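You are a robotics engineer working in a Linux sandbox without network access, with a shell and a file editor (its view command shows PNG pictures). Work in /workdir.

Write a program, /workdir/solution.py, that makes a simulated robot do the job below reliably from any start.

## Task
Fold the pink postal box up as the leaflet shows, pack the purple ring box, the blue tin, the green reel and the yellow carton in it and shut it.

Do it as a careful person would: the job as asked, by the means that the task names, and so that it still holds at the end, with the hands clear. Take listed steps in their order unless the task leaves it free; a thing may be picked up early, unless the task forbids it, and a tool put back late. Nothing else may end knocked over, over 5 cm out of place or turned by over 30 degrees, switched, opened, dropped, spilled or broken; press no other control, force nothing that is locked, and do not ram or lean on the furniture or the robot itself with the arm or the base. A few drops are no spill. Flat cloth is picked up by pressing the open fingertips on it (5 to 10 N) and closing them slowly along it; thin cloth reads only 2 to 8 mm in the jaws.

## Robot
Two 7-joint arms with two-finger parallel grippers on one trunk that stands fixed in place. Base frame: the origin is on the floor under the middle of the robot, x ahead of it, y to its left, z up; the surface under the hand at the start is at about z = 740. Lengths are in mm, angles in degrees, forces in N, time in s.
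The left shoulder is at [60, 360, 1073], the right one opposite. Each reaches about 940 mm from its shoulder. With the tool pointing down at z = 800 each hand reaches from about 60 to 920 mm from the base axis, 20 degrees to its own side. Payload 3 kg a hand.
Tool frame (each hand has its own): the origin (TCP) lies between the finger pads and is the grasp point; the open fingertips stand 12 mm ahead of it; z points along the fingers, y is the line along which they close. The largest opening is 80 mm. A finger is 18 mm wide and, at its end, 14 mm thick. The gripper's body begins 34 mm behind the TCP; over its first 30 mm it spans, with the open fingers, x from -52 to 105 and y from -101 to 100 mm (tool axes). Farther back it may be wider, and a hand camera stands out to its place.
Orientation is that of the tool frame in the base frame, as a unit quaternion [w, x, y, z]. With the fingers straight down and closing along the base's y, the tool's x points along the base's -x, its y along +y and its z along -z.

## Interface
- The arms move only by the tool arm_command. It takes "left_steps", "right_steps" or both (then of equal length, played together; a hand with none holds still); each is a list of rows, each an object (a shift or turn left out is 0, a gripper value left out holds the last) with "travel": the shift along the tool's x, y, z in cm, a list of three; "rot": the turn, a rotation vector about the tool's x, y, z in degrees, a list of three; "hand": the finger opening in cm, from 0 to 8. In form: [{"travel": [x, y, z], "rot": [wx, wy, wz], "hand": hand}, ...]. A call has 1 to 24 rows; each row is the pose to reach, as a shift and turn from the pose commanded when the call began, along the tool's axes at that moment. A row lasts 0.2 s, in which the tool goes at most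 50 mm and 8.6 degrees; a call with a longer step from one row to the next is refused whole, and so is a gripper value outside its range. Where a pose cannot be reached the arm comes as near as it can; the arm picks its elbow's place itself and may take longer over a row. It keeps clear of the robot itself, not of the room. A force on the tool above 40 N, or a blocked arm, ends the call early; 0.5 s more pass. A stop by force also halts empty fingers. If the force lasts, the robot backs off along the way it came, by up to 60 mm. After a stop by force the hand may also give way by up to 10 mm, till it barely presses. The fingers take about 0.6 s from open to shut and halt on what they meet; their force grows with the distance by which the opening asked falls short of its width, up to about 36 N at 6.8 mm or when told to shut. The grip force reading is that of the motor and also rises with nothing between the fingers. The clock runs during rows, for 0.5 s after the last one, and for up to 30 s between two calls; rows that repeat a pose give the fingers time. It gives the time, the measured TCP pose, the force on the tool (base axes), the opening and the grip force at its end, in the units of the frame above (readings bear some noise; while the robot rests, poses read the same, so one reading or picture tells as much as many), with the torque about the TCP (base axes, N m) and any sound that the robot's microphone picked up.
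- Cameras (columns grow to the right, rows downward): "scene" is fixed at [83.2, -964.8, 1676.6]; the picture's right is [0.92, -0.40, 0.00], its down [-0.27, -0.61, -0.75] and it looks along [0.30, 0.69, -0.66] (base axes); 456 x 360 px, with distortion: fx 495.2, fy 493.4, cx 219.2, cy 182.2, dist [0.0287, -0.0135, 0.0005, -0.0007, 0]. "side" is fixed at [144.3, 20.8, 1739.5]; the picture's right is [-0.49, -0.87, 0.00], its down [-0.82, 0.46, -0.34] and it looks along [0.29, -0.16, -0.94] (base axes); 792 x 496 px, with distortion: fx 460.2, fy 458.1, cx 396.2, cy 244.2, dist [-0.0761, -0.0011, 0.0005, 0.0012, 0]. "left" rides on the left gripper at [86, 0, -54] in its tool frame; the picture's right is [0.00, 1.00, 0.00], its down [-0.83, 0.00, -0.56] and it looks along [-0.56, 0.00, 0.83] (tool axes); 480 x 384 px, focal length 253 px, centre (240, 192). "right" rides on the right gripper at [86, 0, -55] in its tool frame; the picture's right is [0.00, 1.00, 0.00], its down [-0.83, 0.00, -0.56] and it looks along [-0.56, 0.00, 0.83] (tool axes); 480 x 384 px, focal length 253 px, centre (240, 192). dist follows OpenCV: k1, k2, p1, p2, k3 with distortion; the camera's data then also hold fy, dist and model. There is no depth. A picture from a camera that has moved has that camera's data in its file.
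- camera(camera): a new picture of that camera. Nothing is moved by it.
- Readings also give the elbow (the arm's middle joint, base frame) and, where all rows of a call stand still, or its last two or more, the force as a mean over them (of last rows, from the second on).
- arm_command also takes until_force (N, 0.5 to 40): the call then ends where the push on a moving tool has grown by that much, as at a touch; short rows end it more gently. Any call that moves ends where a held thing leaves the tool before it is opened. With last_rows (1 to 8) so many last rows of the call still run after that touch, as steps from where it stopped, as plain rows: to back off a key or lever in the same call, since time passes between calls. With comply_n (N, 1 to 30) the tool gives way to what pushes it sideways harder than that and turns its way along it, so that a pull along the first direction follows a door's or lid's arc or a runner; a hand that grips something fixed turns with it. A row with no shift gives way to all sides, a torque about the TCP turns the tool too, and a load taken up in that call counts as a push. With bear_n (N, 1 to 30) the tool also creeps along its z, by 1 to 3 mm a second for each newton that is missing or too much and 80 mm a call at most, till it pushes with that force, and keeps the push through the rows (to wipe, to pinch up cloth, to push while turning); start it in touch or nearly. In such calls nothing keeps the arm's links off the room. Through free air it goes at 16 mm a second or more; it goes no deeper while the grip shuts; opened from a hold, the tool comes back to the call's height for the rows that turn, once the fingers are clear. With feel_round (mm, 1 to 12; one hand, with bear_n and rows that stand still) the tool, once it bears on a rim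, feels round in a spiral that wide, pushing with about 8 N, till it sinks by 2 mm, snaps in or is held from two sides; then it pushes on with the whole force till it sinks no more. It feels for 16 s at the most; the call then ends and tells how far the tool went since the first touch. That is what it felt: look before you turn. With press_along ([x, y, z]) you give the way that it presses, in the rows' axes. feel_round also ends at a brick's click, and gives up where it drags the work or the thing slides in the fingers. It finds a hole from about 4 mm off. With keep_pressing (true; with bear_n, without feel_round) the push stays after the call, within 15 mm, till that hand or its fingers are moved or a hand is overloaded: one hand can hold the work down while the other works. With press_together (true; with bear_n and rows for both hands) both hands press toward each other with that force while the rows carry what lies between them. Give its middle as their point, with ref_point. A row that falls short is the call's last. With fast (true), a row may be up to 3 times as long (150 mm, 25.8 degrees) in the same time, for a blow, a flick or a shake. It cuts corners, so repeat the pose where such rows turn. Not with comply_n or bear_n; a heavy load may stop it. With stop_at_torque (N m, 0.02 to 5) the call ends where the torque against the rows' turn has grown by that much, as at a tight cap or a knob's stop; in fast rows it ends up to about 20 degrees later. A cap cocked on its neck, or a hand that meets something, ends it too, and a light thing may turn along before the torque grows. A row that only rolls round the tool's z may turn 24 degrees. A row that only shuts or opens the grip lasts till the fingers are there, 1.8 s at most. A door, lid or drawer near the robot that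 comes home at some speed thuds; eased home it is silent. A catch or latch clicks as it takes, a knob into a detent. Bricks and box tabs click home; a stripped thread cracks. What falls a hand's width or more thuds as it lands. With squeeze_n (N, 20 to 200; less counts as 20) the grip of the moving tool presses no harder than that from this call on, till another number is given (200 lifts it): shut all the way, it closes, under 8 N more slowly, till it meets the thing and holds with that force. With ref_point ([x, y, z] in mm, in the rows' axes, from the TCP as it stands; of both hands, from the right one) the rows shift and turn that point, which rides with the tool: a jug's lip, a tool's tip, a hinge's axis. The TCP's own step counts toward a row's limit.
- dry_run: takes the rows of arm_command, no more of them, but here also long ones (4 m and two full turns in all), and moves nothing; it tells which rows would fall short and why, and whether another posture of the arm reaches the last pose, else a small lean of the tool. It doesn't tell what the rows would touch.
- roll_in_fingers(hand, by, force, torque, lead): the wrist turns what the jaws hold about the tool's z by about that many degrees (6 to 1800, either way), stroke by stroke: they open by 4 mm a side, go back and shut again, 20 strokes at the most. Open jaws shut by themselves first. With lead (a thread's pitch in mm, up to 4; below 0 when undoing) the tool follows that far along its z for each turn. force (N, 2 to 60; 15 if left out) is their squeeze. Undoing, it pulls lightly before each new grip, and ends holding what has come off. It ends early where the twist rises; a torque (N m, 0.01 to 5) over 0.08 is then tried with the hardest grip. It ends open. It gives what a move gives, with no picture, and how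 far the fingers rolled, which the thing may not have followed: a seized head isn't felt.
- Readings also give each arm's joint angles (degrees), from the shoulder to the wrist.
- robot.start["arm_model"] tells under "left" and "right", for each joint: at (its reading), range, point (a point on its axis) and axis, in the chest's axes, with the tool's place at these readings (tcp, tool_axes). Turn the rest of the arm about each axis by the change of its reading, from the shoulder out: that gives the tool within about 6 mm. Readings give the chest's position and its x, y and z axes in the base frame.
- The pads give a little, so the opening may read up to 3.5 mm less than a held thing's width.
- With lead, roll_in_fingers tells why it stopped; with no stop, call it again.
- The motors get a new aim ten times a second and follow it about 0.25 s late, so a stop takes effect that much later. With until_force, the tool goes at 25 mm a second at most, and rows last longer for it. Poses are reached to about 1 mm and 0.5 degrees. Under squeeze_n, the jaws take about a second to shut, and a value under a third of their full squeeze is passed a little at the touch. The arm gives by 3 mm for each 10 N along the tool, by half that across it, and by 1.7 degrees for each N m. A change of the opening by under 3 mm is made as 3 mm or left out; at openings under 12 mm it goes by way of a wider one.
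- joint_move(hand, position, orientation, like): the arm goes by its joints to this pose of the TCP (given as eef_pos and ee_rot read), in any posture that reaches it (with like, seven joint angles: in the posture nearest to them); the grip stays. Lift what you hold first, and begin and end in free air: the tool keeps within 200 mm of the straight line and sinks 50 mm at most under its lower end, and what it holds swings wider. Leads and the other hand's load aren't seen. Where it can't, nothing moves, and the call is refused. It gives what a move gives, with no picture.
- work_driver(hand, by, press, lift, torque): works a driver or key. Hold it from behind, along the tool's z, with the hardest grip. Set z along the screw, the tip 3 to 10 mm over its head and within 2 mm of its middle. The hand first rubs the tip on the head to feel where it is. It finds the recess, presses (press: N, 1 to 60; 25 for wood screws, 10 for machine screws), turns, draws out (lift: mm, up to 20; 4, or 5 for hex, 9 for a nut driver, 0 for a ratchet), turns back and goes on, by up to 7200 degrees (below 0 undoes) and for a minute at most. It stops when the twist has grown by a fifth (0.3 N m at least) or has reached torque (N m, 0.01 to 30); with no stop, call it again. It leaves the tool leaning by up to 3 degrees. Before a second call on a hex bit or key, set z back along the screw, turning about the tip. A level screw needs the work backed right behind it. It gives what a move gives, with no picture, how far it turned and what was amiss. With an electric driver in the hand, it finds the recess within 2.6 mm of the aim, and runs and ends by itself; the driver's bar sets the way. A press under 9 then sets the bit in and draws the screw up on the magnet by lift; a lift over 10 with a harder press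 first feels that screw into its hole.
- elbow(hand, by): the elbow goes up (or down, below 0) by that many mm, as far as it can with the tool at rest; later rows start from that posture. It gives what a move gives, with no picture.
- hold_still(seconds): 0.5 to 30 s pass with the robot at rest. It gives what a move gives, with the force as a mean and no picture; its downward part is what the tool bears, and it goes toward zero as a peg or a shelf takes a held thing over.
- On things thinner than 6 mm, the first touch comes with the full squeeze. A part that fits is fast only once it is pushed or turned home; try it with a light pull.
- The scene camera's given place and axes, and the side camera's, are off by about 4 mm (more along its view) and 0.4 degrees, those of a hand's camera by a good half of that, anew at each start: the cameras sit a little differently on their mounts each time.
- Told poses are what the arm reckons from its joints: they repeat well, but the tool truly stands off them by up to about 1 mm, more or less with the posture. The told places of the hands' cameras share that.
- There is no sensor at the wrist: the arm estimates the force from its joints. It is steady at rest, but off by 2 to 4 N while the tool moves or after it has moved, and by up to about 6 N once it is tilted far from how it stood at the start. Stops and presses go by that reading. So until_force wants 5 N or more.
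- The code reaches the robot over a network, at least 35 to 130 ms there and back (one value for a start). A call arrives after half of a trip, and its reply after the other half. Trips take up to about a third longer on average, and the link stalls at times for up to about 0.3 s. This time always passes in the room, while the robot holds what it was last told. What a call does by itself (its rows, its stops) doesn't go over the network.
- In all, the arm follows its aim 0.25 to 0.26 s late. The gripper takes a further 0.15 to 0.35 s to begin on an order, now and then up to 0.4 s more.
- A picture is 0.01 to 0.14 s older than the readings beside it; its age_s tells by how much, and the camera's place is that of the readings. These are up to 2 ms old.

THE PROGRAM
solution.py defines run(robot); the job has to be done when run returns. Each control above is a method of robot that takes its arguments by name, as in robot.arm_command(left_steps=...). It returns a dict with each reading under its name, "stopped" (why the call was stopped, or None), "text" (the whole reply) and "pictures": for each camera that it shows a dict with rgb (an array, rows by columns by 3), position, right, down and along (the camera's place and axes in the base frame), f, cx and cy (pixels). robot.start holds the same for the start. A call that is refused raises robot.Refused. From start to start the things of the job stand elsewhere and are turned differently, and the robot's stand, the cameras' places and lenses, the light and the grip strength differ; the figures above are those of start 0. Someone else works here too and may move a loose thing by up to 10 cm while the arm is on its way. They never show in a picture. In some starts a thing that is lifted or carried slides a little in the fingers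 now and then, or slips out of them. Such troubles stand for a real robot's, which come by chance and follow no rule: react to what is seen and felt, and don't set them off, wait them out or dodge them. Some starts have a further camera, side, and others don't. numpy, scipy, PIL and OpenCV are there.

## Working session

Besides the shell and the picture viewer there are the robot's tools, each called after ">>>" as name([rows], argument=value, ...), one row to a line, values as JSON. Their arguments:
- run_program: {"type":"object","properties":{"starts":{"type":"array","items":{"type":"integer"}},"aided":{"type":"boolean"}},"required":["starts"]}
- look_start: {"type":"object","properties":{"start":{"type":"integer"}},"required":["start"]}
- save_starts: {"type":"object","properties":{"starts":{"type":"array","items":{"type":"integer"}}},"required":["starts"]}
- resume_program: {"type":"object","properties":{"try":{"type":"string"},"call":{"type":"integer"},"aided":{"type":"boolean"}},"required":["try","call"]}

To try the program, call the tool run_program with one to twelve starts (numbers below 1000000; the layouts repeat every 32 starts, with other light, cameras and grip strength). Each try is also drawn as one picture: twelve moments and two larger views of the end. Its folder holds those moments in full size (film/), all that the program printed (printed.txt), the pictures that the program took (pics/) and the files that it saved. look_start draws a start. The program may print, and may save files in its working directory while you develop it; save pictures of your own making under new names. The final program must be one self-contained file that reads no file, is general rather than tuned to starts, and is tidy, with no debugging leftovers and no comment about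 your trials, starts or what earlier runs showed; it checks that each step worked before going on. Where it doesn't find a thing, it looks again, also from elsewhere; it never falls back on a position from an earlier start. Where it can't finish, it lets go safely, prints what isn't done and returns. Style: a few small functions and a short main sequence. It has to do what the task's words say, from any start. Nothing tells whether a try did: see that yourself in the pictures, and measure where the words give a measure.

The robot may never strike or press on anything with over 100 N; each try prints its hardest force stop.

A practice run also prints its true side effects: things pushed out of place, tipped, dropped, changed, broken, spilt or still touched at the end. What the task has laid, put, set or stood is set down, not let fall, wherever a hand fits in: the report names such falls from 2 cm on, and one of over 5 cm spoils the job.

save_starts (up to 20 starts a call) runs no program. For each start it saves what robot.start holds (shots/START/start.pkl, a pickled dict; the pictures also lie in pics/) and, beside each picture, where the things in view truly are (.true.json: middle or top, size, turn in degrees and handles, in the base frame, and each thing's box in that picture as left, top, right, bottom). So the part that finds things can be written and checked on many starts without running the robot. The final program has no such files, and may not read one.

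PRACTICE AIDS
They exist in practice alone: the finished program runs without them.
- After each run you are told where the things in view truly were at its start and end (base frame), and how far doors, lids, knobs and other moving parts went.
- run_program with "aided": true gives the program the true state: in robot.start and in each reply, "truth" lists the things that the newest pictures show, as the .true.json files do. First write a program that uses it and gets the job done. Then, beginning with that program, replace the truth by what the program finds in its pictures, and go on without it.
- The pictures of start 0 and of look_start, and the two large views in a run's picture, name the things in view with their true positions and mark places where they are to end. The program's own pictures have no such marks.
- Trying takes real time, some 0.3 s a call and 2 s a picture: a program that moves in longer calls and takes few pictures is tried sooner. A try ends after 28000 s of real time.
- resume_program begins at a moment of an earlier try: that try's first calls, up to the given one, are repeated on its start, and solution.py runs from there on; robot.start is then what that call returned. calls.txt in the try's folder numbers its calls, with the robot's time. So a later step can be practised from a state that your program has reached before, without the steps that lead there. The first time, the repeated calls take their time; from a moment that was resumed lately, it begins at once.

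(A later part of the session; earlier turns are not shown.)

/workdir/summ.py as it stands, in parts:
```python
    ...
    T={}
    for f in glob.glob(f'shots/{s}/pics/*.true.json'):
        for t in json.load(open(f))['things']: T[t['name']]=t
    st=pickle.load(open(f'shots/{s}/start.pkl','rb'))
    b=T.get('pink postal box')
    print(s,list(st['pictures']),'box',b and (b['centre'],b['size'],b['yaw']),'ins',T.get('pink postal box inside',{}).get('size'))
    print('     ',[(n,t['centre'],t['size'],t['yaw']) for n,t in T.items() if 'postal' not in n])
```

View /workdir/pics/scenes.png

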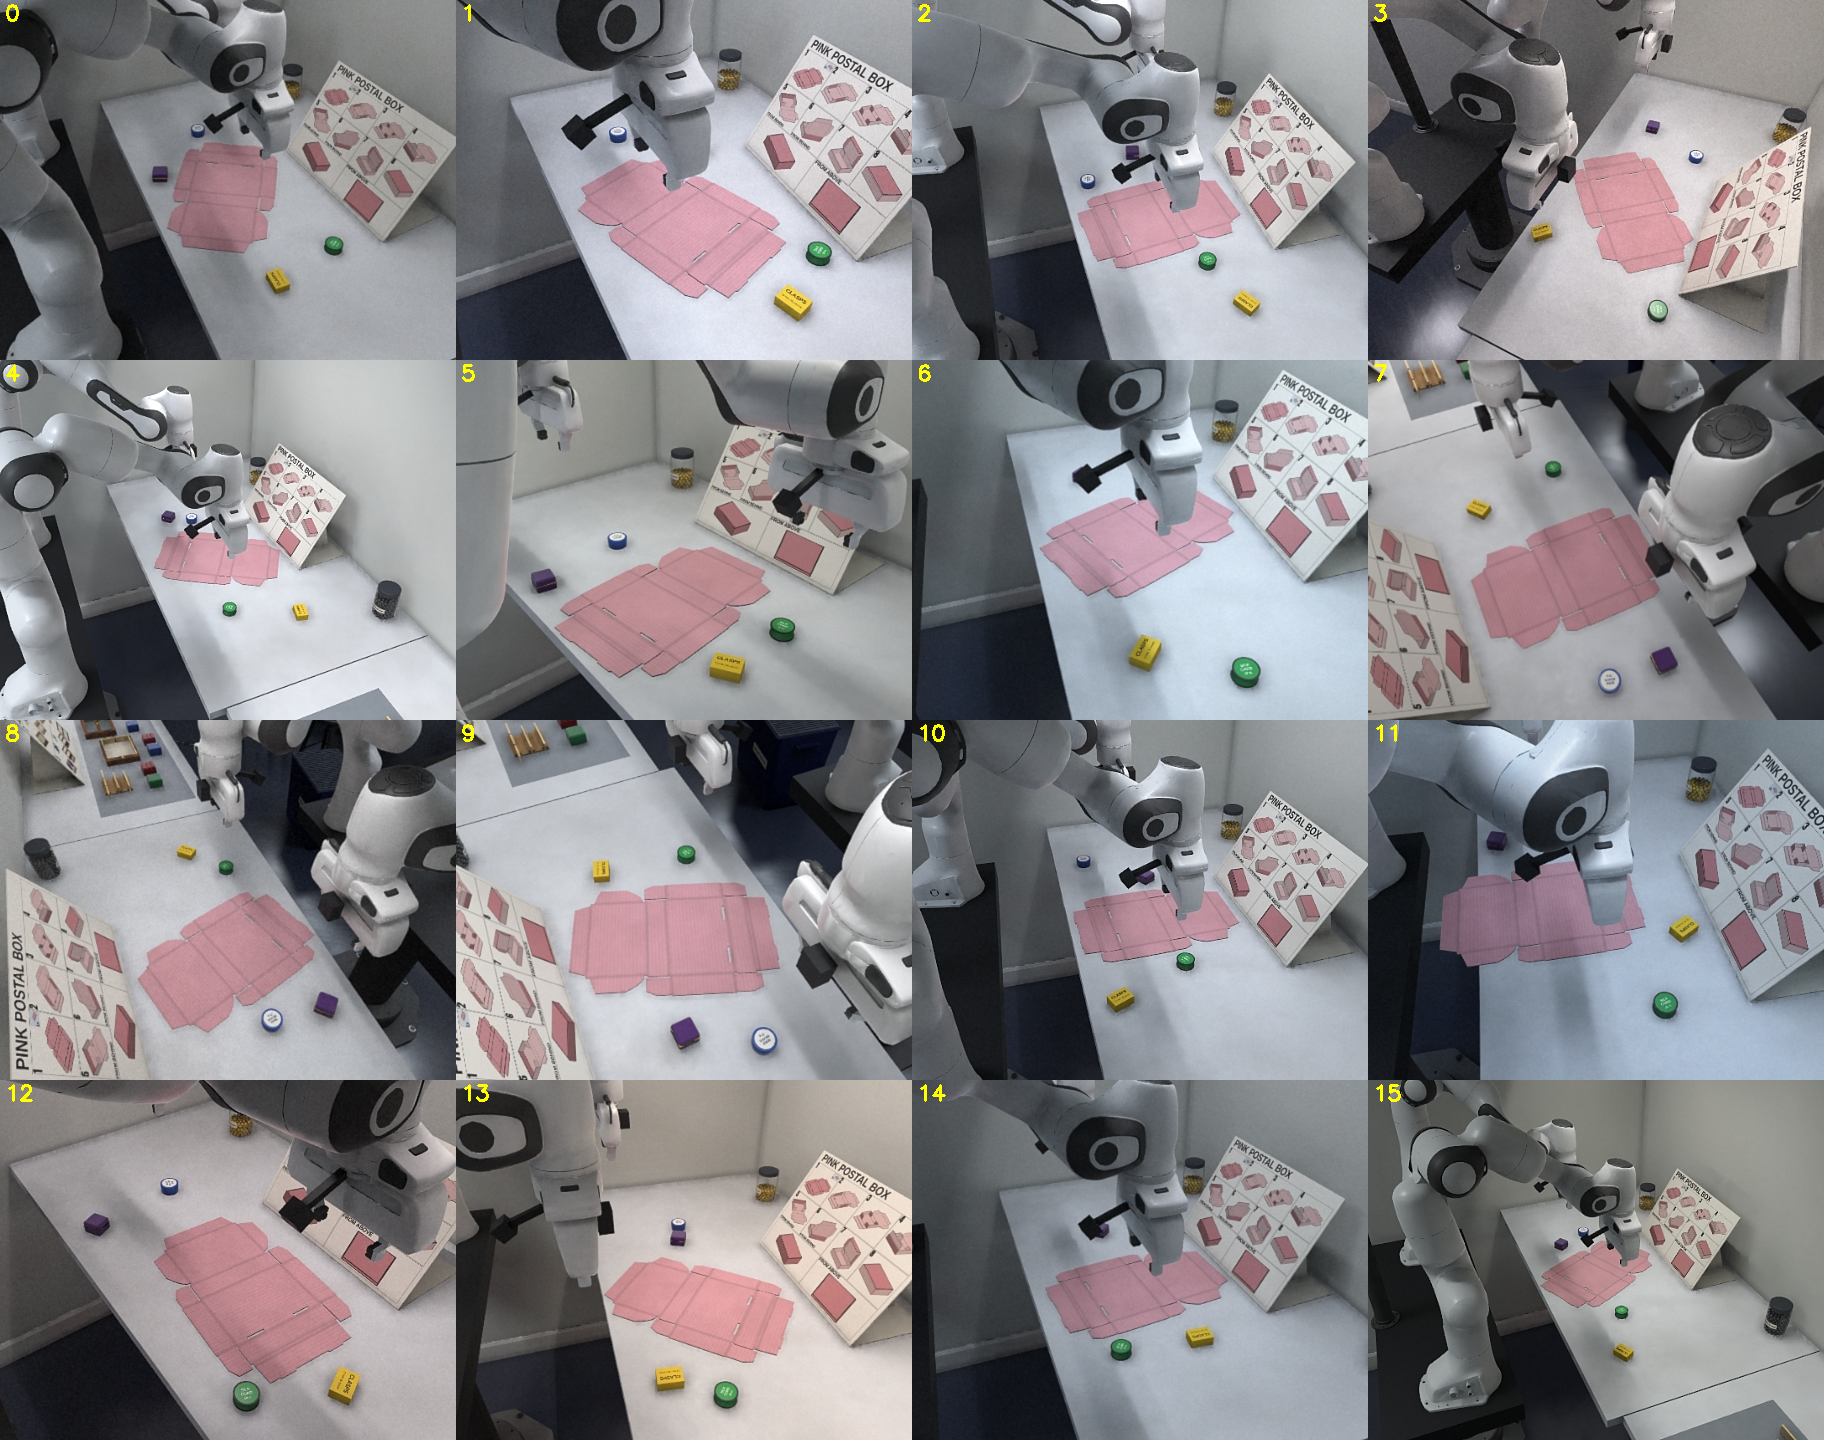

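```bash
cd /workdir && python3 - <<'E'
import pickle,cv2,numpy as np
ims=[]
for s in range(16,32):
    st=pickle.load(open(f'/workdir/shots/{s}/start.pkl','rb'))
    im=st['pictures']['scene']['rgb']
    im=cv2.resize(im,(456,360)); im=np.ascontiguousarray(im[:,:,::-1])
    cv2.putText(im,str(s),(5,20),0,0.7,(0,255,255),2)
    ims.append(im)
cv2.imwrite('/workdir/pics/scenes2.png',np.vstack([np.hstack(ims[i*4:i*4+4]) for i in range(4)]))
for s in range(32):
    st=pickle.load(open(f'/workdir/shots/{s}/start.pkl','rb'))
    print(s, st['left_eef_pos'],st['left_ee_rot'], st['right_eef_pos'],st['right_ee_rot'], st['chest position'], [ (c,p['rgb'].shape[:2],p['f']) for c,p in st['pictures'].items()])
import json,glob
for s in [7,10,22]:
    T={}
    for f in glob.glob(f'shots/{s}/pics/*.true.json'):
        for t in json.load(open(f))['things']: T[t['name']]=t
    b=T['pink postal box']; c=np.array(b['centre']); a=np.radians(b['yaw'])
    R=np.array([[np.cos(a),-np.sin(a),0],[np.sin(a),np.cos(a),0],[0,0,1]])
    print(s,b)
    for n,t in T.items():
        if 'postal' in n and n!='pink postal box':
            print('  ',n,{k:np.round((np.array(t[k])-c)@R,1).tolist() for k in ['centre','top','pivot','handles'] if k in t}, np.round(np.array(t.get('axis',[0,0,0]))@R,2), t.get('shut_open'))
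E
```

```text
0 [617.6, 183.1, 974.0] [0.0, 0.0, 1.0, 0.0] [489.3, -232.1, 1052.7] [-0.001, 0.001, 1.0, 0.0] [0.1, 0.1, 1073.1] [('scene', (360, 456), 495.2), ('right', (384, 480), 252.8), ('left', (384, 480), 252.8), ('side', (496, 792), 460.2)]
1 [605.1, 268.3, 1040.4] [0.0, 0.0, 1.0, 0.0] [480.6, -182.3, 1045.1] [0.0, 0.0, 1.0, 0.0] [-0.0, -0.0, 1072.9] [('scene', (360, 456), 459.3), ('right', (384, 480), 252.8), ('left', (384, 480), 252.8), ('side', (496, 792), 633.5)]
2 [677.7, 162.2, 1016.0] [0.0, 0.0, 1.0, 0.0] [560.8, -329.0, 1069.4] [0.0, 0.001, 1.0, 0.0] [-0.1, -0.0, 1073.0] [('scene', (360, 456), 495.2), ('right', (384, 480), 252.8), ('left', (384, 480), 252.8), ('side', (496, 792), 457.3)]
3 [556.3, 276.4, 1021.0] [0.0, 0.0, 1.0, 0.0] [523.4, -278.8, 1013.4] [0.0, 0.0, 1.0, 0.0] [0.0, -0.1, 1073.0] [('scene', (360, 456), 340.2), ('right', (384, 480), 252.8), ('left', (384, 480), 252.8), ('side', (496, 792), 447.9)]
4 [602.3, 189.8, 1011.0] [0.0, 0.0, 1.0, 0.0] [558.1, -291.1, 1039.9] [0.0, 0.0, 1.0, 0.0] [-0.0, -0.0, 1072.8] [('scene', (360, 456), 495.2), ('right', (384, 480), 252.8), ('left', (384, 480), 252.8), ('side', (496, 792), 633.5)]
5 [495.2, 306.0, 1019.6] [0.0, 0.0, 1.0, 0.0] [651.3, -228.9, 985.7] [0.0, 0.0, 1.0, 0.0] [0.0, -0.0, 1072.9] [('scene', (360, 456), 495.2), ('right', (384, 480), 252.8), ('left', (384, 480), 252.8), ('side', (496, 792), 512.0)]
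6 [514.5, 294.8, 1075.7] [-0.001, 0.0, 1.0, 0.0] [569.5, -148.6, 983.8] [0.0, 0.0, 1.0, 0.0] [-0.1, -0.1, 1073.1] [('scene', (360, 456), 462.1), ('right', (384, 480), 252.8), ('left', (384, 480), 252.8), ('side', (496, 792), 633.5)]
7 [483.4, 318.1, 1029.1] [0.0, 0.0, 1.0, 0.0] [605.5, -119.5, 983.9] [0.0, 0.0, 1.0, 0.0] [0.3, -0.2, 1073.1] [('scene', (360, 456), 399.5), ('right', (384, 480), 252.8), ('left', (384, 480), 252.8), ('side', (496, 792), 509.6)]
8 [485.1, 167.7, 991.3] [-0.001, 0.001, 1.0, 0.0] [568.0, -228.2, 993.1] [-0.001, 0.0, 1.0, 0.0] [0.0, 0.0, 1073.2] [('scene', (360, 456), 364.2), ('right', (384, 480), 252.8), ('left', (384, 480), 252.8), ('side', (496, 792), 618.4)]
9 [632.9, 179.2, 1060.4] [0.0, -0.001, 1.0, 0.0] [570.6, -311.1, 1008.0] [0.0, 0.0, 1.0, 0.0] [-0.0, 0.1, 1072.9] [('scene', (360, 456), 456.8), ('right', (384, 480), 252.8), ('left', (384, 480), 252.8), ('side', (496, 792), 478.7)]
10 [519.8, 260.8, 1019.7] [0.0, 0.0, 1.0, 0.0] [539.6, -188.9, 996.4] [0.001, -0.001, 1.0, 0.0] [0.1, -0.1, 1073.0] [('scene', (360, 456), 495.2), ('right', (384, 480), 252.8), ('left', (384, 480), 252.8), ('side', (496, 792), 630.4)]
11 [462.3, 381.3, 1047.9] [0.0, -0.001, 1.0, -0.001] [513.6, -28.5, 985.5] [0.0, 0.0, 1.0, 0.0] [0.0, -0.1, 1073.0] [('scene', (360, 456), 433.5), ('right', (384, 480), 252.8), ('left', (384, 480), 252.8), ('side', (496, 792), 633.5)]
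12 [617.2, 260.4, 1031.5] [0.0, 0.001, 1.0, 0.0] [609.3, -266.6, 1061.5] [0.0, 0.001, 1.0, 0.0] [-0.0, 0.1, 1073.0] [('scene', (360, 456), 472.1), ('right', (384, 480), 252.8), ('left', (384, 480), 252.8), ('side', (496, 792), 633.5)]
13 [515.2, 103.9, 1046.7] [0.0, 0.0, 1.0, 0.0] [412.6, -313.6, 1027.5] [0.001, 0.0, 1.0, 0.002] [0.1, -0.0, 1073.1] [('scene', (360, 456), 400.1), ('right', (384, 480), 252.8), ('left', (384, 480), 252.8), ('side', (496, 792), 565.0)]
14 [584.4, 209.1, 974.7] [-0.001, 0.0, 1.0, 0.0] [559.2, -301.1, 1027.5] [0.0, 0.0, 1.0, 0.0] [0.0, 0.0, 1073.0] [('scene', (360, 456), 495.2), ('right', (384, 480), 252.8), ('left', (384, 480), 252.8), ('side', (496, 792), 559.0)]
15 [507.7, 137.1, 985.2] [0.0, 0.0, 1.0, 0.0] [518.8, -291.7, 1017.8] [0.0, 0.0, 1.0, 0.0] [-0.0, 0.1, 1073.1] [('scene', (360, 456), 495.2), ('right', (384, 480), 252.8), ('left', (384, 480), 252.8), ('side', (496, 792), 467.7)]
16 [584.1, 129.7, 1003.4] [0.0, 0.0, 1.0, 0.0] [459.3, -266.4, 976.5] [0.001, 0.0, 1.0, 0.0] [-0.0, -0.1, 1073.0] [('scene', (360, 456), 359.5), ('right', (384, 480), 252.8), ('left', (384, 480), 252.8), ('side', (496, 792), 508.1)]
17 [583.3, 321.2, 1058.0] [0.0, 0.0, 1.0, 0.0] [644.0, -245.5, 1006.8] [0.0, 0.0, 1.0, 0.0] [0.0, 0.1, 1073.0] [('scene', (360, 456), 398.0), ('right', (384, 480), 252.8), ('left', (384, 480), 252.8), ('side', (496, 792), 479.5)]
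18 [537.2, 100.9, 981.7] [0.0, 0.0, 1.0, 0.0] [412.9, -367.1, 1069.1] [0.0, 0.0, 1.0, 0.0] [0.0, 0.1, 1073.1] [('scene', (360, 456), 495.2), ('right', (384, 480), 252.8), ('left', (384, 480), 252.8), ('side', (496, 792), 541.9)]
19 [453.0, 267.5, 986.5] [0.0, 0.001, 1.0, 0.0] [587.8, -181.4, 1025.0] [0.0, 0.0, 1.0, 0.0] [-0.0, -0.1, 1073.0] [('scene', (360, 456), 495.2), ('right', (384, 480), 252.8), ('left', (384, 480), 252.8), ('side', (496, 792), 633.5)]
20 [643.1, 124.6, 1067.6] [-0.001, 0.0, 1.0, 0.001] [503.4, -277.3, 1016.1] [0.0, 0.0, 1.0, 0.0] [-0.0, -0.0, 1073.0] [('scene', (360, 456), 495.2), ('right', (384, 480), 252.8), ('left', (384, 480), 252.8), ('side', (496, 792), 598.7)]
21 [514.9, 154.6, 1075.0] [0.0, 0.0, 1.0, 0.0] [469.6, -268.9, 1042.4] [0.0, 0.0, 1.0, 0.0] [-0.1, 0.1, 1073.1] [('scene', (360, 456), 452.4), ('right', (384, 480), 252.8), ('left', (384, 480), 252.8), ('side', (496, 792), 623.8)]
22 [650.2, 234.4, 1053.2] [0.0, 0.0, 1.0, 0.0] [533.3, -235.6, 1065.6] [0.0, 0.0, 1.0, 0.0] [-0.0, -0.0, 1073.1] [('scene', (360, 456), 374.8), ('right', (384, 480), 252.8), ('left', (384, 480), 252.8), ('side', (496, 792), 444.8)]
23 [480.8, 67.4, 999.1] [0.0, 0.0, 1.0, 0.0] [559.1, -373.1, 1006.2] [-0.001, 0.0, 1.0, 0.0] [0.1, -0.0, 1072.8] [('scene', (360, 456), 392.5), ('right', (384, 480), 252.8), ('left', (384, 480), 252.8), ('side', (496, 792), 600.0)]
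24 [552.0, 206.0, 988.7] [0.0, 0.001, 1.0, 0.0] [598.0, -330.6, 1073.8] [0.0, 0.0, 1.0, 0.0] [-0.1, 0.2, 1072.9] [('scene', (360, 456), 495.2), ('right', (384, 480), 252.8), ('left', (384, 480), 252.8), ('side', (496, 792), 430.7)]
25 [558.9, 279.6, 990.9] [0.0, 0.0, 1.0, 0.0] [563.8, -156.7, 1061.6] [0.0, 0.0, 1.0, 0.0] [-0.1, -0.0, 1072.8] [('scene', (360, 456), 495.2), ('right', (384, 480), 252.8), ('left', (384, 480), 252.8), ('side', (496, 792), 506.1)]
26 [583.5, 315.5, 1021.8] [0.0, 0.0, 1.0, 0.0] [573.2, -233.5, 1047.6] [0.0, 0.001, 1.0, 0.0] [-0.0, -0.1, 1073.0] [('scene', (360, 456), 419.9), ('right', (384, 480), 252.8), ('left', (384, 480), 252.8), ('side', (496, 792), 519.7)]
27 [515.5, 283.1, 1067.6] [0.0, 0.0, 1.0, 0.0] [634.9, -104.9, 1073.1] [0.0, 0.0, 1.0, 0.001] [-0.3, -0.1, 1073.1] [('scene', (360, 456), 495.2), ('right', (384, 480), 252.8), ('left', (384, 480), 252.8), ('side', (496, 792), 527.8)]
28 [528.1, 279.3, 997.9] [-0.001, 0.001, 1.0, 0.0] [596.9, -163.9, 1067.7] [-0.001, 0.0, 1.0, 0.0] [0.0, -0.1, 1072.9] [('scene', (360, 456), 354.1), ('right', (384, 480), 252.8), ('left', (384, 480), 252.8), ('side', (496, 792), 514.7)]
29 [498.4, 238.0, 1029.6] [0.0, 0.0, 1.0, 0.0] [510.8, -261.5, 1073.3] [0.0, 0.0, 1.0, 0.0] [0.0, 0.1, 1073.1] [('scene', (360, 456), 353.8), ('right', (384, 480), 252.8), ('left', (384, 480), 252.8), ('side', (496, 792), 558.8)]
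30 [558.5, 211.0, 1023.8] [0.0, 0.001, 1.0, 0.0] [574.4, -266.9, 1022.6] [0.0, 0.0, 1.0, 0.0] [-0.0, -0.1, 1073.0] [('scene', (360, 456), 495.2), ('right', (384, 480), 252.8), ('left', (384, 480), 252.8), ('side', (496, 792), 633.5)]
31 [604.9, 261.0, 1009.3] [0.0, 0.0, 1.0, 0.0] [597.6, -204.9, 1051.0] [0.0, 0.0, 1.0, 0.0] [0.1, -0.1, 1073.1] [('scene', (360, 456), 495.2), ('right', (384, 480), 252.8), ('left', (384, 480), 252.8), ('side', (496, 792), 409.1)]
7 {'name': 'pink postal box', 'centre': [527.0, 108.0, 741.0], 'size': [193.0, 133.0, 3.0], 'yaw': -91.0, 'tilt': 0, 'foot_top_z': [740.0, 743.0], 'box': [0, 80, 166, 174]}
   pink postal box inside {'top': [-0.0, 1.0, 2.0]} [0. 0. 0.] None
   pink postal box right back ear {'centre': [117.5, 87.1, 0.0], 'pivot': [118.9, 63.1, 0.0], 'handles': [[114.2, 106.0, 0.0]]} [1.   0.01 0.  ] [90.0, 0.0]
   pink postal box right side {'centre': [118.0, 0.1, 0.0], 'pivot': [97.0, -0.3, 0.0]} [ 0.01 -1.    0.  ] [90.0, 0.0]
   pink postal box right lid wing {'centre': [108.0, 173.9, 0.0], 'pivot': [92.0, 171.6, 0.0], 'handles': [[118.8, 183.1, 0.0]]} [ 0.01 -1.    0.  ] [90.0, 0.0]
   pink postal box left front ear {'centre': [-117.4, -91.1, 0.0], 'pivot': [-117.9, -64.1, 0.0], 'handles': [[-108.1, -111.9, 0.0]]} [-1.   -0.01  0.  ] [90.0, 0.0]
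   pink postal box left side {'centre': [-118.0, -1.1, 0.0], 'pivot': [-96.0, -0.7, 0.0]} [-0.01  1.    0.  ] [90.0, 0.0]
   pink postal box right front ear {'centre': [118.6, -89.9, 0.0], 'pivot': [119.1, -62.9, 0.0], 'handles': [[114.0, -111.0, 0.0]]} [-1.   -0.01  0.  ] [90.0, 0.0]
   pink postal box left back ear {'centre': [-117.5, 87.0, 0.0], 'pivot': [-119.1, 61.9, 0.0], 'handles': [[-108.9, 105.1, 0.0]]} [1.   0.01 0.  ] [90.0, 0.0]
   pink postal box back wall {'centre': [0.5, 88.0, 0.0], 'pivot': [-0.2, 66.0, 0.0]} [1.   0.01 0.  ] [90.0, 0.0]
   pink postal box lid {'centre': [0.0, 171.0, 0.0], 'pivot': [0.1, 109.0, 0.0]} [1.   0.01 0.  ] [90.0, 0.0]
   pink postal box front wall {'centre': [0.6, -89.0, 0.0], 'pivot': [0.2, -67.0, 0.0]} [-1.   -0.01  0.  ] [90.0, 0.0]
10 {'name': 'pink postal box', 'centre': [528.0, 72.0, 741.0], 'size': [193.0, 133.0, 3.0], 'yaw': -89.0, 'tilt': 0, 'foot_top_z': [740.0, 743.0], 'box': [0, 48, 178, 156]}
   pink postal box inside {'top': [0.0, 2.0, 2.0]} [0. 0. 0.] None
   pink postal box left side {'centre': [-118.0, 0.1, 0.0], 'pivot': [-97.0, 0.7, 0.0]} [-0.  1.  0.] [90.0, 0.0]
   pink postal box right side {'centre': [118.0, -0.1, 0.0], 'pivot': [96.0, 0.3, 0.0]} [ 0. -1.  0.] [90.0, 0.0]
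   pink postal box left front ear {'centre': [-118.6, -89.9, 0.0], 'pivot': [-119.1, -62.9, 0.0], 'handles': [[-109.0, -111.1, 0.0]]} [-1. -0.  0.] [90.0, 0.0]
   pink postal box left back ear {'centre': [-118.5, 88.1, 0.0], 'pivot': [-118.9, 63.1, 0.0], 'handles': [[-109.2, 105.9, 0.0]]} [1. 0. 0.] [90.0, 0.0]
   pink postal box right back ear {'centre': [117.6, 88.0, 0.0], 'pivot': [118.1, 63.9, 0.0], 'handles': [[112.9, 106.0, 0.0]]} [1. 0. 0.] [90.0, 0.0]
   pink postal box right front ear {'centre': [117.4, -90.1, 0.0], 'pivot': [118.9, -63.1, 0.0], 'handles': [[113.1, -111.0, 0.0]]} [-1. -0.  0.] [90.0, 0.0]
   pink postal box left lid wing {'centre': [-109.0, 173.9, 0.0], 'pivot': [-92.0, 171.6, 0.0], 'handles': [[-119.8, 184.1, 0.0]]} [-0.  1.  0.] [90.0, 0.0]
   pink postal box right lid wing {'centre': [107.1, 174.2, 0.0], 'pivot': [91.0, 171.4, 0.0], 'handles': [[118.2, 184.0, 0.0]]} [ 0. -1.  0.] [90.0, 0.0]
   pink postal box front wall {'centre': [-0.5, -88.0, 0.0], 'pivot': [-0.2, -66.0, 0.0]} [-1. -0.  0.] [90.0, 0.0]
   pink postal box back wall {'centre': [-0.4, 89.0, 0.0], 'pivot': [-0.8, 67.0, 0.0]} [1. 0. 0.] [90.0, 0.0]
22 {'name': 'pink postal box', 'centre': [580.0, -26.0, 741.0], 'size': [193.0, 133.0, 3.0], 'yaw': -88.0, 'tilt': 0, 'foot_top_z': [740.0, 743.0], 'box': [0, 0, 122, 92]}
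   pink postal box inside {'top': [0.0, 1.0, 2.0]} [0. 0. 0.] None
   pink postal box right front ear {'centre': [117.9, -90.2, 0.0], 'pivot': [118.9, -63.2, 0.0], 'handles': [[114.2, -111.1, 0.0]]} [-1.   -0.01  0.  ] [90.0, 0.0]
   pink postal box right side {'centre': [118.1, -0.1, 0.0], 'pivot': [96.1, 0.6, 0.0]} [ 0.01 -1.    0.  ] [90.0, 0.0]
   pink postal box left back ear {'centre': [-119.1, 86.2, 0.0], 'pivot': [-118.9, 62.2, 0.0], 'handles': [[-110.4, 104.9, 0.0]]} [1.   0.01 0.  ] [90.0, 0.0]
   pink postal box left side {'centre': [-118.1, -0.9, 0.0], 'pivot': [-97.1, -0.6, 0.0]} [-0.01  1.    0.  ] [90.0, 0.0]
   pink postal box left lid wing {'centre': [-109.0, 172.9, 0.0], 'pivot': [-93.1, 170.4, 0.0], 'handles': [[-120.7, 182.3, 0.0]]} [-0.01  1.    0.  ] [90.0, 0.0]
   pink postal box right back ear {'centre': [117.1, 88.0, 0.0], 'pivot': [118.3, 63.9, 0.0], 'handles': [[112.8, 106.1, 0.0]]} [1.   0.01 0.  ] [90.0, 0.0]
   pink postal box left front ear {'centre': [-117.2, -91.0, 0.0], 'pivot': [-118.3, -63.9, 0.0], 'handles': [[-109.0, -112.3, 0.0]]} [-1.   -0.01  0.  ] [90.0, 0.0]
   pink postal box front wall {'centre': [-0.1, -89.1, 0.0], 'pivot': [-0.3, -67.0, 0.0]} [-1.   -0.01  0.  ] [90.0, 0.0]
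   pink postal box wall top {'centre': [0.1, -113.1, 0.0], 'pivot': [0.2, -110.1, 0.0]} [-1.   -0.01  0.  ] [90.0, 0.0]
   pink postal box inner wall {'centre': [0.2, -138.1, 0.0], 'pivot': [-0.1, -117.1, 0.0], 'handles': [[0.7, -151.1, 0.0]]} [-1.   -0.01  0.  ] [90.0, 0.0]
```

View /workdir/pics/scenes2.png

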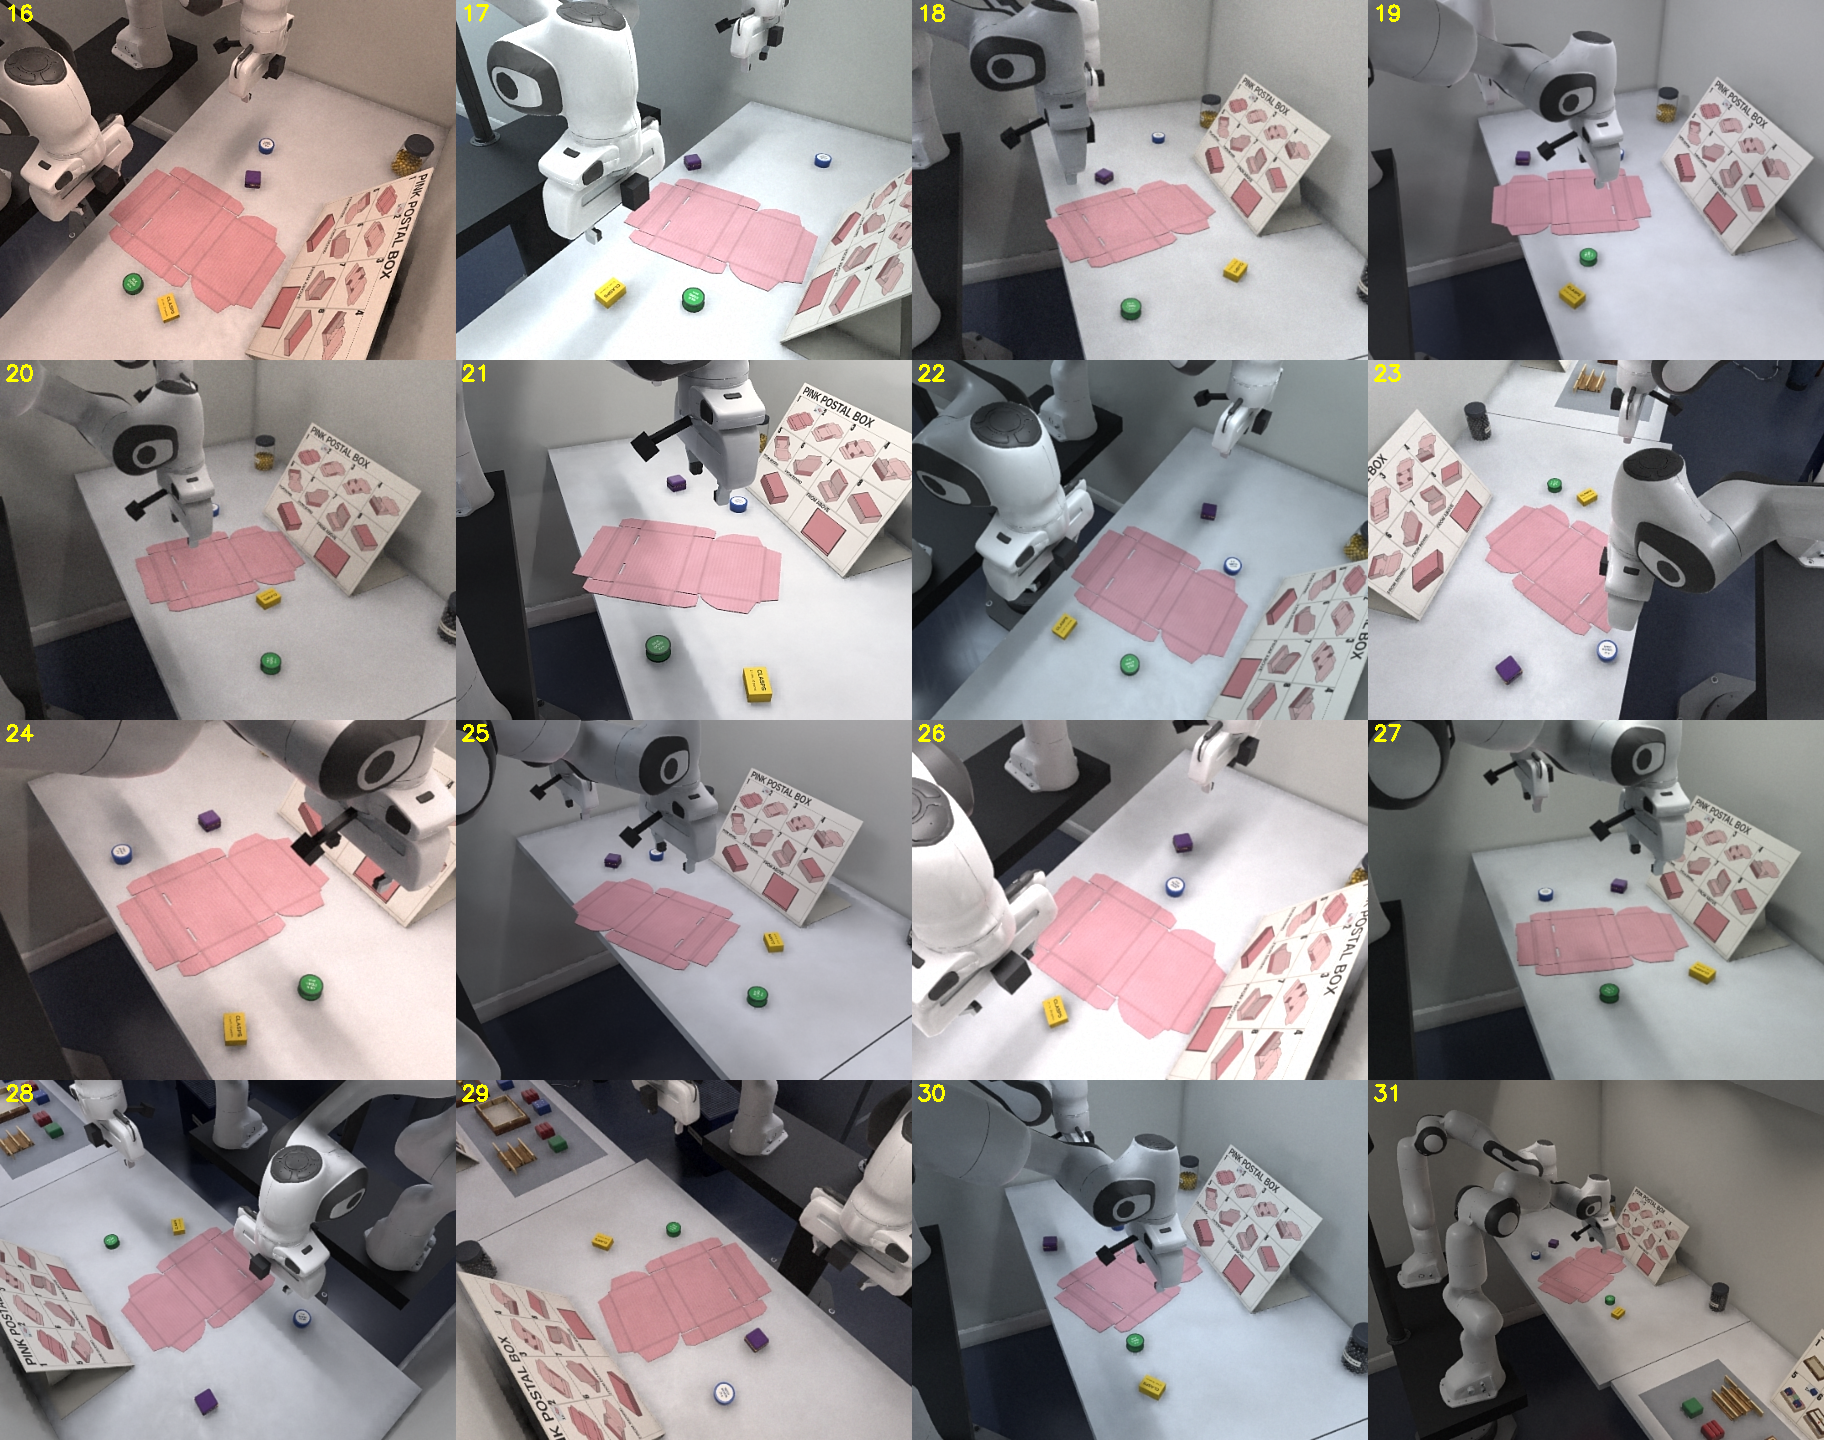

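```bash
mkdir -p /workdir/dev && cd /workdir && cat > dev/lib0.py <<'E'
import numpy as np, cv2, json
from scipy.spatial.transform import Rotation as Rot, Slerp

def quat_R(q): return Rot.from_quat([q[1],q[2],q[3],q[0]]).as_matrix()
def R_quat(R):
    q=Rot.from_matrix(R).as_quat(); return [float(q[3]),float(q[0]),float(q[1]),float(q[2])]
def rot(axis,deg):
    a=np.array(axis,float); return Rot.from_rotvec(a/np.linalg.norm(a)*np.radians(deg)).as_matrix()
DOWN=np.diag([-1.,1.,-1.])
X,Y,Z=np.eye(3)

class Rig:
    def __init__(s,robot):
        s.r=robot; s.last=robot.start; s.n=0
        s.cmd={h:s.pose(h) for h in('left','right')}
    def pose(s,h):
        return np.array(s.last[h+'_eef_pos'],float),quat_R(s.last[h+'_ee_rot'])
    def sync(s,h): s.cmd[h]=s.pose(h)
    def dense(s,h,way,v,w):
        p0,R0=s.cmd[h]; out=[]
        for wp in way:
            p,R=np.array(wp[0],float),wp[1]; g=wp[2] if len(wp)>2 else None
            rv=Rot.from_matrix(R0.T@R).as_rotvec()
            n=max(1,int(np.ceil(max(np.linalg.norm(p-p0)/v,np.degrees(np.linalg.norm(rv))/w)-1e-6)))
            for i in range(1,n+1):
                out.append((p0+(p-p0)*i/n,R0@Rot.from_rotvec(rv*i/n).as_matrix(),g))
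            p0,R0=p,R
        return out
    def rows(s,h,poses):
        p0,R0=s.cmd[h]; rows=[]
        for p,R,g in poses:
            row={'travel':((p-p0)@R0/10).tolist(),'rot':np.degrees(Rot.from_matrix(R0.T@R).as_rotvec()).tolist()}
            if g is not None: row['hand']=g/10
            rows.append(row)
        return rows
    def move(s,v=45,w=8,opts={},**ways):
        D={h:s.dense(h,way,v,w) for h,way in ways.items()}
        n=max(len(d) for d in D.values())
        for d in D.values(): d+= [d[-1]]*(n-len(d))
        for i in range(0,n,24):
            s.last=s.r.arm_command(**{h+'_steps':s.rows(h,d[i:i+24]) for h,d in D.items()},**opts)
            if s.last['stopped']:
                print('STOPPED',s.last['stopped'])
                for h in D: s.sync(h)
                return s.last['stopped']
            for h,d in D.items(): s.cmd[h]=d[i:i+24][-1][:2]
    def pic(s,cam):
        r=s.r.camera(camera=cam); return r['pictures'][cam]
def cam_pose(at,along,dist,right):
    """tool pose that puts the hand camera dist from at, looking along"""
    a=np.array(along,float); a/=np.linalg.norm(a); r=np.array(right,float); r-=a*(r@a); r/=np.linalg.norm(r); d=np.cross(a,r)
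    C=np.array([r,d,a]).T; Ct=np.array([[0,1,0],[-.829,0,-.559],[-.559,0,.829]]).T
    R=Rot.from_matrix(C@Ct.T).as_matrix()
    return np.array(at)-a*dist-R@np.array([86,0,-54.5]),R
E
cat dev/lib0.py > solution.py; cat >> solution.py <<'E'
def run(robot):
    g=Rig(robot)
    print([k for k in robot.start])
    g.move(right=[([400,-450,1100],DOWN)],left=[([450,200,1050],DOWN)])
    print(g.last['text']); print(g.last.keys(), g.last.get('pictures',{}).keys())
    g.pic('side'); g.pic('scene')
    c=np.array([580,-26,741.])
    for at,al,d in [([600,-26,741],[0.2,0,-1],420),([500,-26,741],[0.1,0,-1],230),([760,-26,741],[0.3,0,-1],260)]:
        p,R=cam_pose(at,al,d,Y)
        g.move(left=[(p,R)]); g.pic('left'); print(p,g.last['left_eef_pos'])
    for y in (80,-30,-140):
      for z in (960,860):
        p,R=cam_pose([950+(z-860)*.5,y,z],[.85,0,-.5],230,Y)
        g.move(left=[(p,R)]); g.pic('left'); print(p,g.last['left_eef_pos'])
E
```

```text
(no output)
```

>>> look_start(start=22)

```text
time: 0.0
left_eef_pos: [650.2, 234.4, 1053.2]
left_ee_rot: [0.0, 0.0, 1.0, 0.0]
left_force: [0.0, 0.0, 0.0]
left_wrist_torque: [0.0, 0.0, 0.0]
left_opening: 80.1
left_gripper_force: 0.0
left_joint angles: [7.0, 10.3, 5.3, 107.9, -1.0, 61.7, 12.7]
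left_elbow: [196.1, 336.0, 1369.0]
right_eef_pos: [533.3, -235.6, 1065.6]
right_ee_rot: [0.0, 0.0, 1.0, 0.0]
right_force: [0.0, 0.0, 0.0]
right_wrist_torque: [0.0, 0.0, 0.0]
right_opening: 80.1
right_gripper_force: 0.0
right_joint angles: [9.0, -9.5, 5.5, 130.3, 1.0, 59.2, 13.9]
right_elbow: [87.0, -348.0, 1398.0]
chest position: [-0.0, -0.0, 1073.1]
chest axes: [[1.0, 0.0, 0.0], [0.0, 1.0, 0.0], [0.0, 0.0, 1.0]]
pictures: runs/003_start22/pics/000_scene.png, runs/003_start22/pics/000_right.png, runs/003_start22/pics/000_left.png, runs/003_start22/pics/000_side.png
```

View /workdir/runs/003_start22/pics/000_side.png

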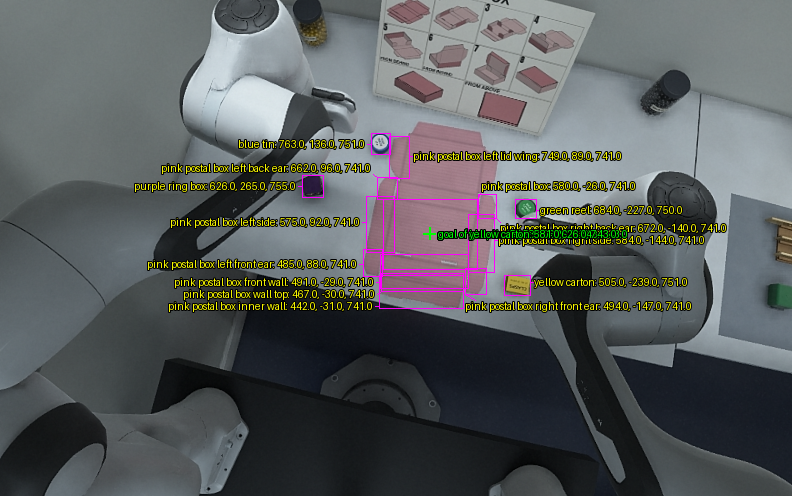

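View /workdir/runs/003_start22/pics/000_right.png

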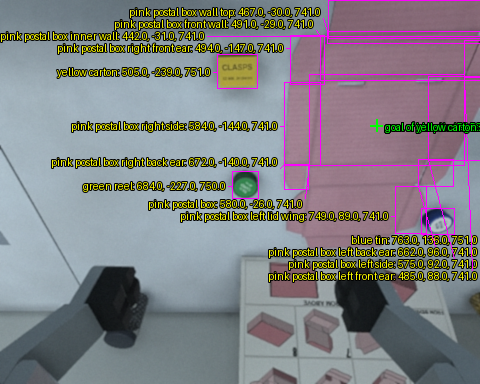

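```bash
cd /workdir && cat > dev/cam.py <<'E'
import numpy as np, cv2, json, pickle
def load(path):
    d=json.load(open(path[:-4]+'.json')); d={k:(np.array(v) if isinstance(v,list) else v) for k,v in d.items()}
    d['rgb']=cv2.imread(path)[:,:,::-1].copy(); return d
def ray(p,uv):
    K=np.array([[p['f'],0,p['cx']],[0,p.get('fy',p['f']),p['cy']],[0,0,1]])
    n=cv2.undistortPoints(np.array(uv,float).reshape(-1,1,2),K,np.array(p.get('dist',np.zeros(5)),float)).reshape(-1,2)
    return n[:,:1]*p['right']+n[:,1:]*p['down']+p['along']
def onz(p,uv,z):
    d=ray(p,uv); return p['position']+d*((z-p['position'][2])/d[:,2:])
def proj(p,P):
    P=np.array(P,float).reshape(-1,3)-p['position']; c=np.stack([P@p['right'],P@p['down'],P@p['along']],1)
    x,y=c[:,0]/c[:,2],c[:,1]/c[:,2]; k=p.get('dist',np.zeros(5)); r=x*x+y*y; s=1+k[0]*r+k[1]*r*r
    xd=x*s+2*k[2]*x*y+k[3]*(r+2*x*x); yd=y*s+k[2]*(r+2*y*y)+2*k[3]*x*y
    return np.stack([xd*p['f']+p['cx'],yd*p.get('fy',p['f'])+p['cy']],1)
def tri(obs):
    A=np.zeros((3,3));b=np.zeros(3)
    for p,uv in obs:
        d=ray(p,uv)[0]; d/=np.linalg.norm(d); M=np.eye(3)-np.outer(d,d); A+=M; b+=M@p['position']
    return np.linalg.solve(A,b)
E
python3 - <<'E'
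import sys; sys.path.insert(0,'dev')
from cam import *
st=pickle.load(open('shots/22/start.pkl','rb'))['pictures']
print(onz(st['side'],[(373,93),(541,135)],740))
print(onz(st['right'],[(243,256)],740))
print(tri([(st['side'],(597,8)),(st['scene'],(1352-912,568-360))]))
st=pickle.load(open('shots/0/start.pkl','rb'))['pictures']
print(tri([(st['side'],(199,70)),(st['scene'],(340,60))]), onz(st['side'],[(253,195)],740))
E
```

```text
[[ 899.56931494  185.01204195  740.        ]
 [ 884.06910724 -239.78828433  740.        ]]
[[ 874.93622301 -229.8991489   740.        ]]
[ 873.63075511 -155.88393471 1242.64594944]
[ 893.8538845    57.26433737 1014.01187694] [[735.643233    87.35651286 740.        ]]
```

```bash
cd /workdir && cat dev/lib0.py > solution.py; cat >> solution.py <<'E'
def run(robot):
    g=Rig(robot)
    g.move(right=[([400,-450,1100],DOWN)],left=[([450,200,1050],DOWN)])
    print(g.last['text']); print(g.last.keys(), g.last.get('pictures',{}).keys())
    g.pic('side'); g.pic('scene')
    for at,al,d in [([620,-26,741],[0.2,0,-1],420),([500,-26,741],[0.1,0,-1],230),([760,-26,741],[0.3,0,-1],260)]:
        p,R=cam_pose(at,al,d,Y)
        g.move(left=[(p,R)]); g.pic('left'); print(p,g.last['left_eef_pos'])
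    for s in (235,150,60):
      for y in (130,25,-80,-185):
        p,R=cam_pose([892+s*.5,y,740+s*.866],[.75,0,-.66],175,Y)
        g.move(left=[(p,R)]); g.pic('left'); print(p,g.last['left_eef_pos'])
E
```

```text
(no output)
```

>>> run_program(starts=[22], aided=true)

```text
start 22: the program ran to its end; ended at 26 s after 33 calls; force stops 0; side effects: none; picture: runs/004_start22/film.png
truly, at the start (base frame, mm): pink postal box middle [580.0, -26.0, 741.0], turned -88.0 degrees; purple ring box middle [626.0, 265.0, 755.0], turned -69.0 degrees; pink postal box inside top [581.0, -26.0, 743.0], turned -88.0 degrees; blue tin middle [763.0, 136.0, 751.0], turned -147.0 degrees; green reel middle [684.0, -227.0, 750.0], turned -128.0 degrees; yellow carton middle [505.0, -239.0, 751.0], turned 91.0 degrees; pink postal box right front ear middle [494.0, -147.0, 741.0], turned to -0.0 degrees (shut 90.0, open 0.0); pink postal box right side middle [584.0, -144.0, 741.0], turned to 0.0 degrees (shut 90.0, open 0.0); pink postal box left back ear middle [662.0, 96.0, 741.0], turned to 0.0 degrees (shut 90.0, open 0.0); pink postal box left side middle [575.0, 92.0, 741.0], turned to 0.0 degrees (shut 90.0, open 0.0); pink postal box left lid wing middle [749.0, 89.0, 741.0], turned to 0.0 degrees (shut 90.0, open 0.0); pink postal box right back ear middle [672.0, -140.0, 741.0], turned to 0.0 degrees (shut 90.0, open 0.0); pink postal box left front ear middle [485.0, 88.0, 741.0], turned to -0.0 degrees (shut 90.0, open 0.0); pink postal box front wall middle [491.0, -29.0, 741.0], turned to -0.0 degrees (shut 90.0, open 0.0); pink postal box wall top middle [467.0, -30.0, 741.0], turned to -0.0 degrees (shut 90.0, open 0.0); pink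 postal box inner wall middle [442.0, -31.0, 741.0], turned to 0.0 degrees (shut 90.0, open 0.0)
truly, at the end (base frame, mm): pink postal box middle [580.0, -26.0, 741.0], turned -88.0 degrees; purple ring box middle [626.0, 265.0, 755.0], turned -69.0 degrees; pink postal box inside top [581.0, -26.0, 743.0], turned -88.0 degrees; blue tin middle [763.0, 136.0, 751.0], turned -147.0 degrees; green reel middle [684.0, -227.0, 750.0], turned -128.0 degrees; yellow carton middle [505.0, -239.0, 751.0], turned 91.0 degrees; pink postal box front wall middle [491.0, -29.0, 741.0], turned to -0.0 degrees (shut 90.0, open 0.0); pink postal box wall top middle [467.0, -30.0, 741.0], turned to -0.0 degrees (shut 90.0, open 0.0); pink postal box inner wall middle [442.0, -31.0, 741.0], turned to 0.0 degrees (shut 90.0, open 0.0); pink postal box left side middle [575.0, 92.0, 741.0], turned to 0.0 degrees (shut 90.0, open 0.0); pink postal box back wall middle [668.0, -22.0, 741.0], turned to -0.0 degrees (shut 90.0, open 0.0); pink postal box left front ear middle [485.0, 88.0, 741.0], turned to -0.0 degrees (shut 90.0, open 0.0); pink postal box right side middle [584.0, -144.0, 741.0], turned to 0.0 degrees (shut 90.0, open 0.0); pink postal box right front ear middle [494.0, -147.0, 741.0], turned to -0.0 degrees (shut 90.0, open 0.0); pink postal box left back ear middle [662.0, 96.0, 741.0], turned to 0.0 degrees (shut 90.0, open 0.0); pink postal box right back ear middle [672.0, -140.0, 741.0], turned to 0.0 degrees (shut 90.0, open 0.0)
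truly, parts that move: pink postal box right front ear turns from 90 (shut) to 0 (open) degrees: -0 at the start, -0 to -0 on the way, -0 at the end; pink postal box right side turns from 90 (shut) to 0 (open) degrees: 0 at the start, 0 to 0 on the way, 0 at the end; pink postal box left back ear turns from 90 (shut) to 0 (open) degrees: 0 at the start, 0 to 0 on the way, 0 at the end; pink postal box left side turns from 90 (shut) to 0 (open) degrees: 0 at the start, 0 to 0 on the way, 0 at the end; pink postal box left lid wing turns from 90 (shut) to 0 (open) degrees: 0 at the start, 0 to 0 on the way, 0 at the end; pink postal box right back ear turns from 90 (shut) to 0 (open) degrees: 0 at the start, 0 to 0 on the way, 0 at the end; pink postal box left front ear turns from 90 (shut) to 0 (open) degrees: -0 at the start, -0 to -0 on the way, -0 at the end; pink postal box front wall turns from 90 (shut) to 0 (open) degrees: -0 at the start, -0 to -0 on the way, -0 at the end
time: 1.8
left_eef_pos: [449.1, 200.4, 1049.7]
left_ee_rot: [0.001, -0.001, 1.0, 0.0]
left_force: [-1.3, -0.3, -0.6]
left_wrist_torque: [0.29, -0.21, 0.18]
left_opening: 80.1
left_gripper_force: 0.0
left_joint angles: [12.0, -21.0, 9.9, 143.8, 4.2, 56.9, 19.0]
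left_elbow: [21.0, 354.1, 1397.0]
right_eef_pos: [399.8, -449.6, 1099.5]
right_ee_rot: [0.001, -0.001, 1.0, 0.002]
right_force: [0.8, 0.3, -1.8]
right_wrist_torque: [0.07, 0.22, -0.03]
right_opening: 80.1
right_gripper_force: 0.0
right_joint angles: [-2.7, -37.5, -10.7, 149.0, -6.8, 68.1, -8.8]
right_elbow: [-69.0, -369.0, 1373.0]
left joints allow a turn about the tool's z of: [240.0, -140.0]
right joints allow a turn about the tool's z of: [190.0, -250.0]
chest position: [0.1, 0.1, 1073.1]
chest axes: [[1.0, 0.0, -0.0002], [0.0, 1.0, -0.0001], [0.0002, 0.0001, 1.0]]
dict_keys(['stopped', 'text', 'time', 'left_eef_pos', 'left_ee_rot', 'left_force', 'left_wrist_torque', 'left_opening', 'left_gripper_force', 'left_joint angles', 'left_elbow', 'right_eef_pos', 'right_ee_rot', 'right_force', 'right_wrist_torque', 'right_opening', 'right_gripper_force', 'right_joint angles', 'right_elbow', "left joints allow a turn about the tool's z of", "right joints allow a turn about the tool's z of", 'chest position', 'chest axes', 'truth', 'pictures']) dict_keys([])
[ 595.96368226  -26.         1069.39585071] [595.4, -25.6, 1069.7]
[527.02612836 -26.         881.11710977] [526.7, -26.1, 880.9]
[751.20180607 -26.         912.43441878] [691.1, -25.4, 904.1]
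[ 975.11847722  130.         1028.15956062] [705.5, -13.7, 911.9]
[ 975.11847722   25.         1028.15956062] [705.6, -14.5, 911.9]
[ 975.11847722  -80.         1028.15956062] [704.2, -16.3, 911.4]
[ 975.11847722 -185.         1028.15956062] [703.0, -19.1, 910.8]
[932.61847722 130.         954.54956062] [627.1, 296.2, 871.7]
[932.61847722  25.         954.54956062] [627.2, 191.4, 871.8]
[932.61847722 -80.         954.54956062] [628.1, 85.9, 872.3]
[ 932.61847722 -185.          954.54956062] [628.2, -18.8, 870.8]
[887.61847722 130.         876.60956062] [547.4, 295.4, 830.3]
[887.61847722  25.         876.60956062] [547.3, 190.5, 830.4]
[887.61847722 -80.         876.60956062] [548.4, 85.4, 830.1]
[ 887.61847722 -185.          876.60956062] [548.5, -19.3, 830.6]
```

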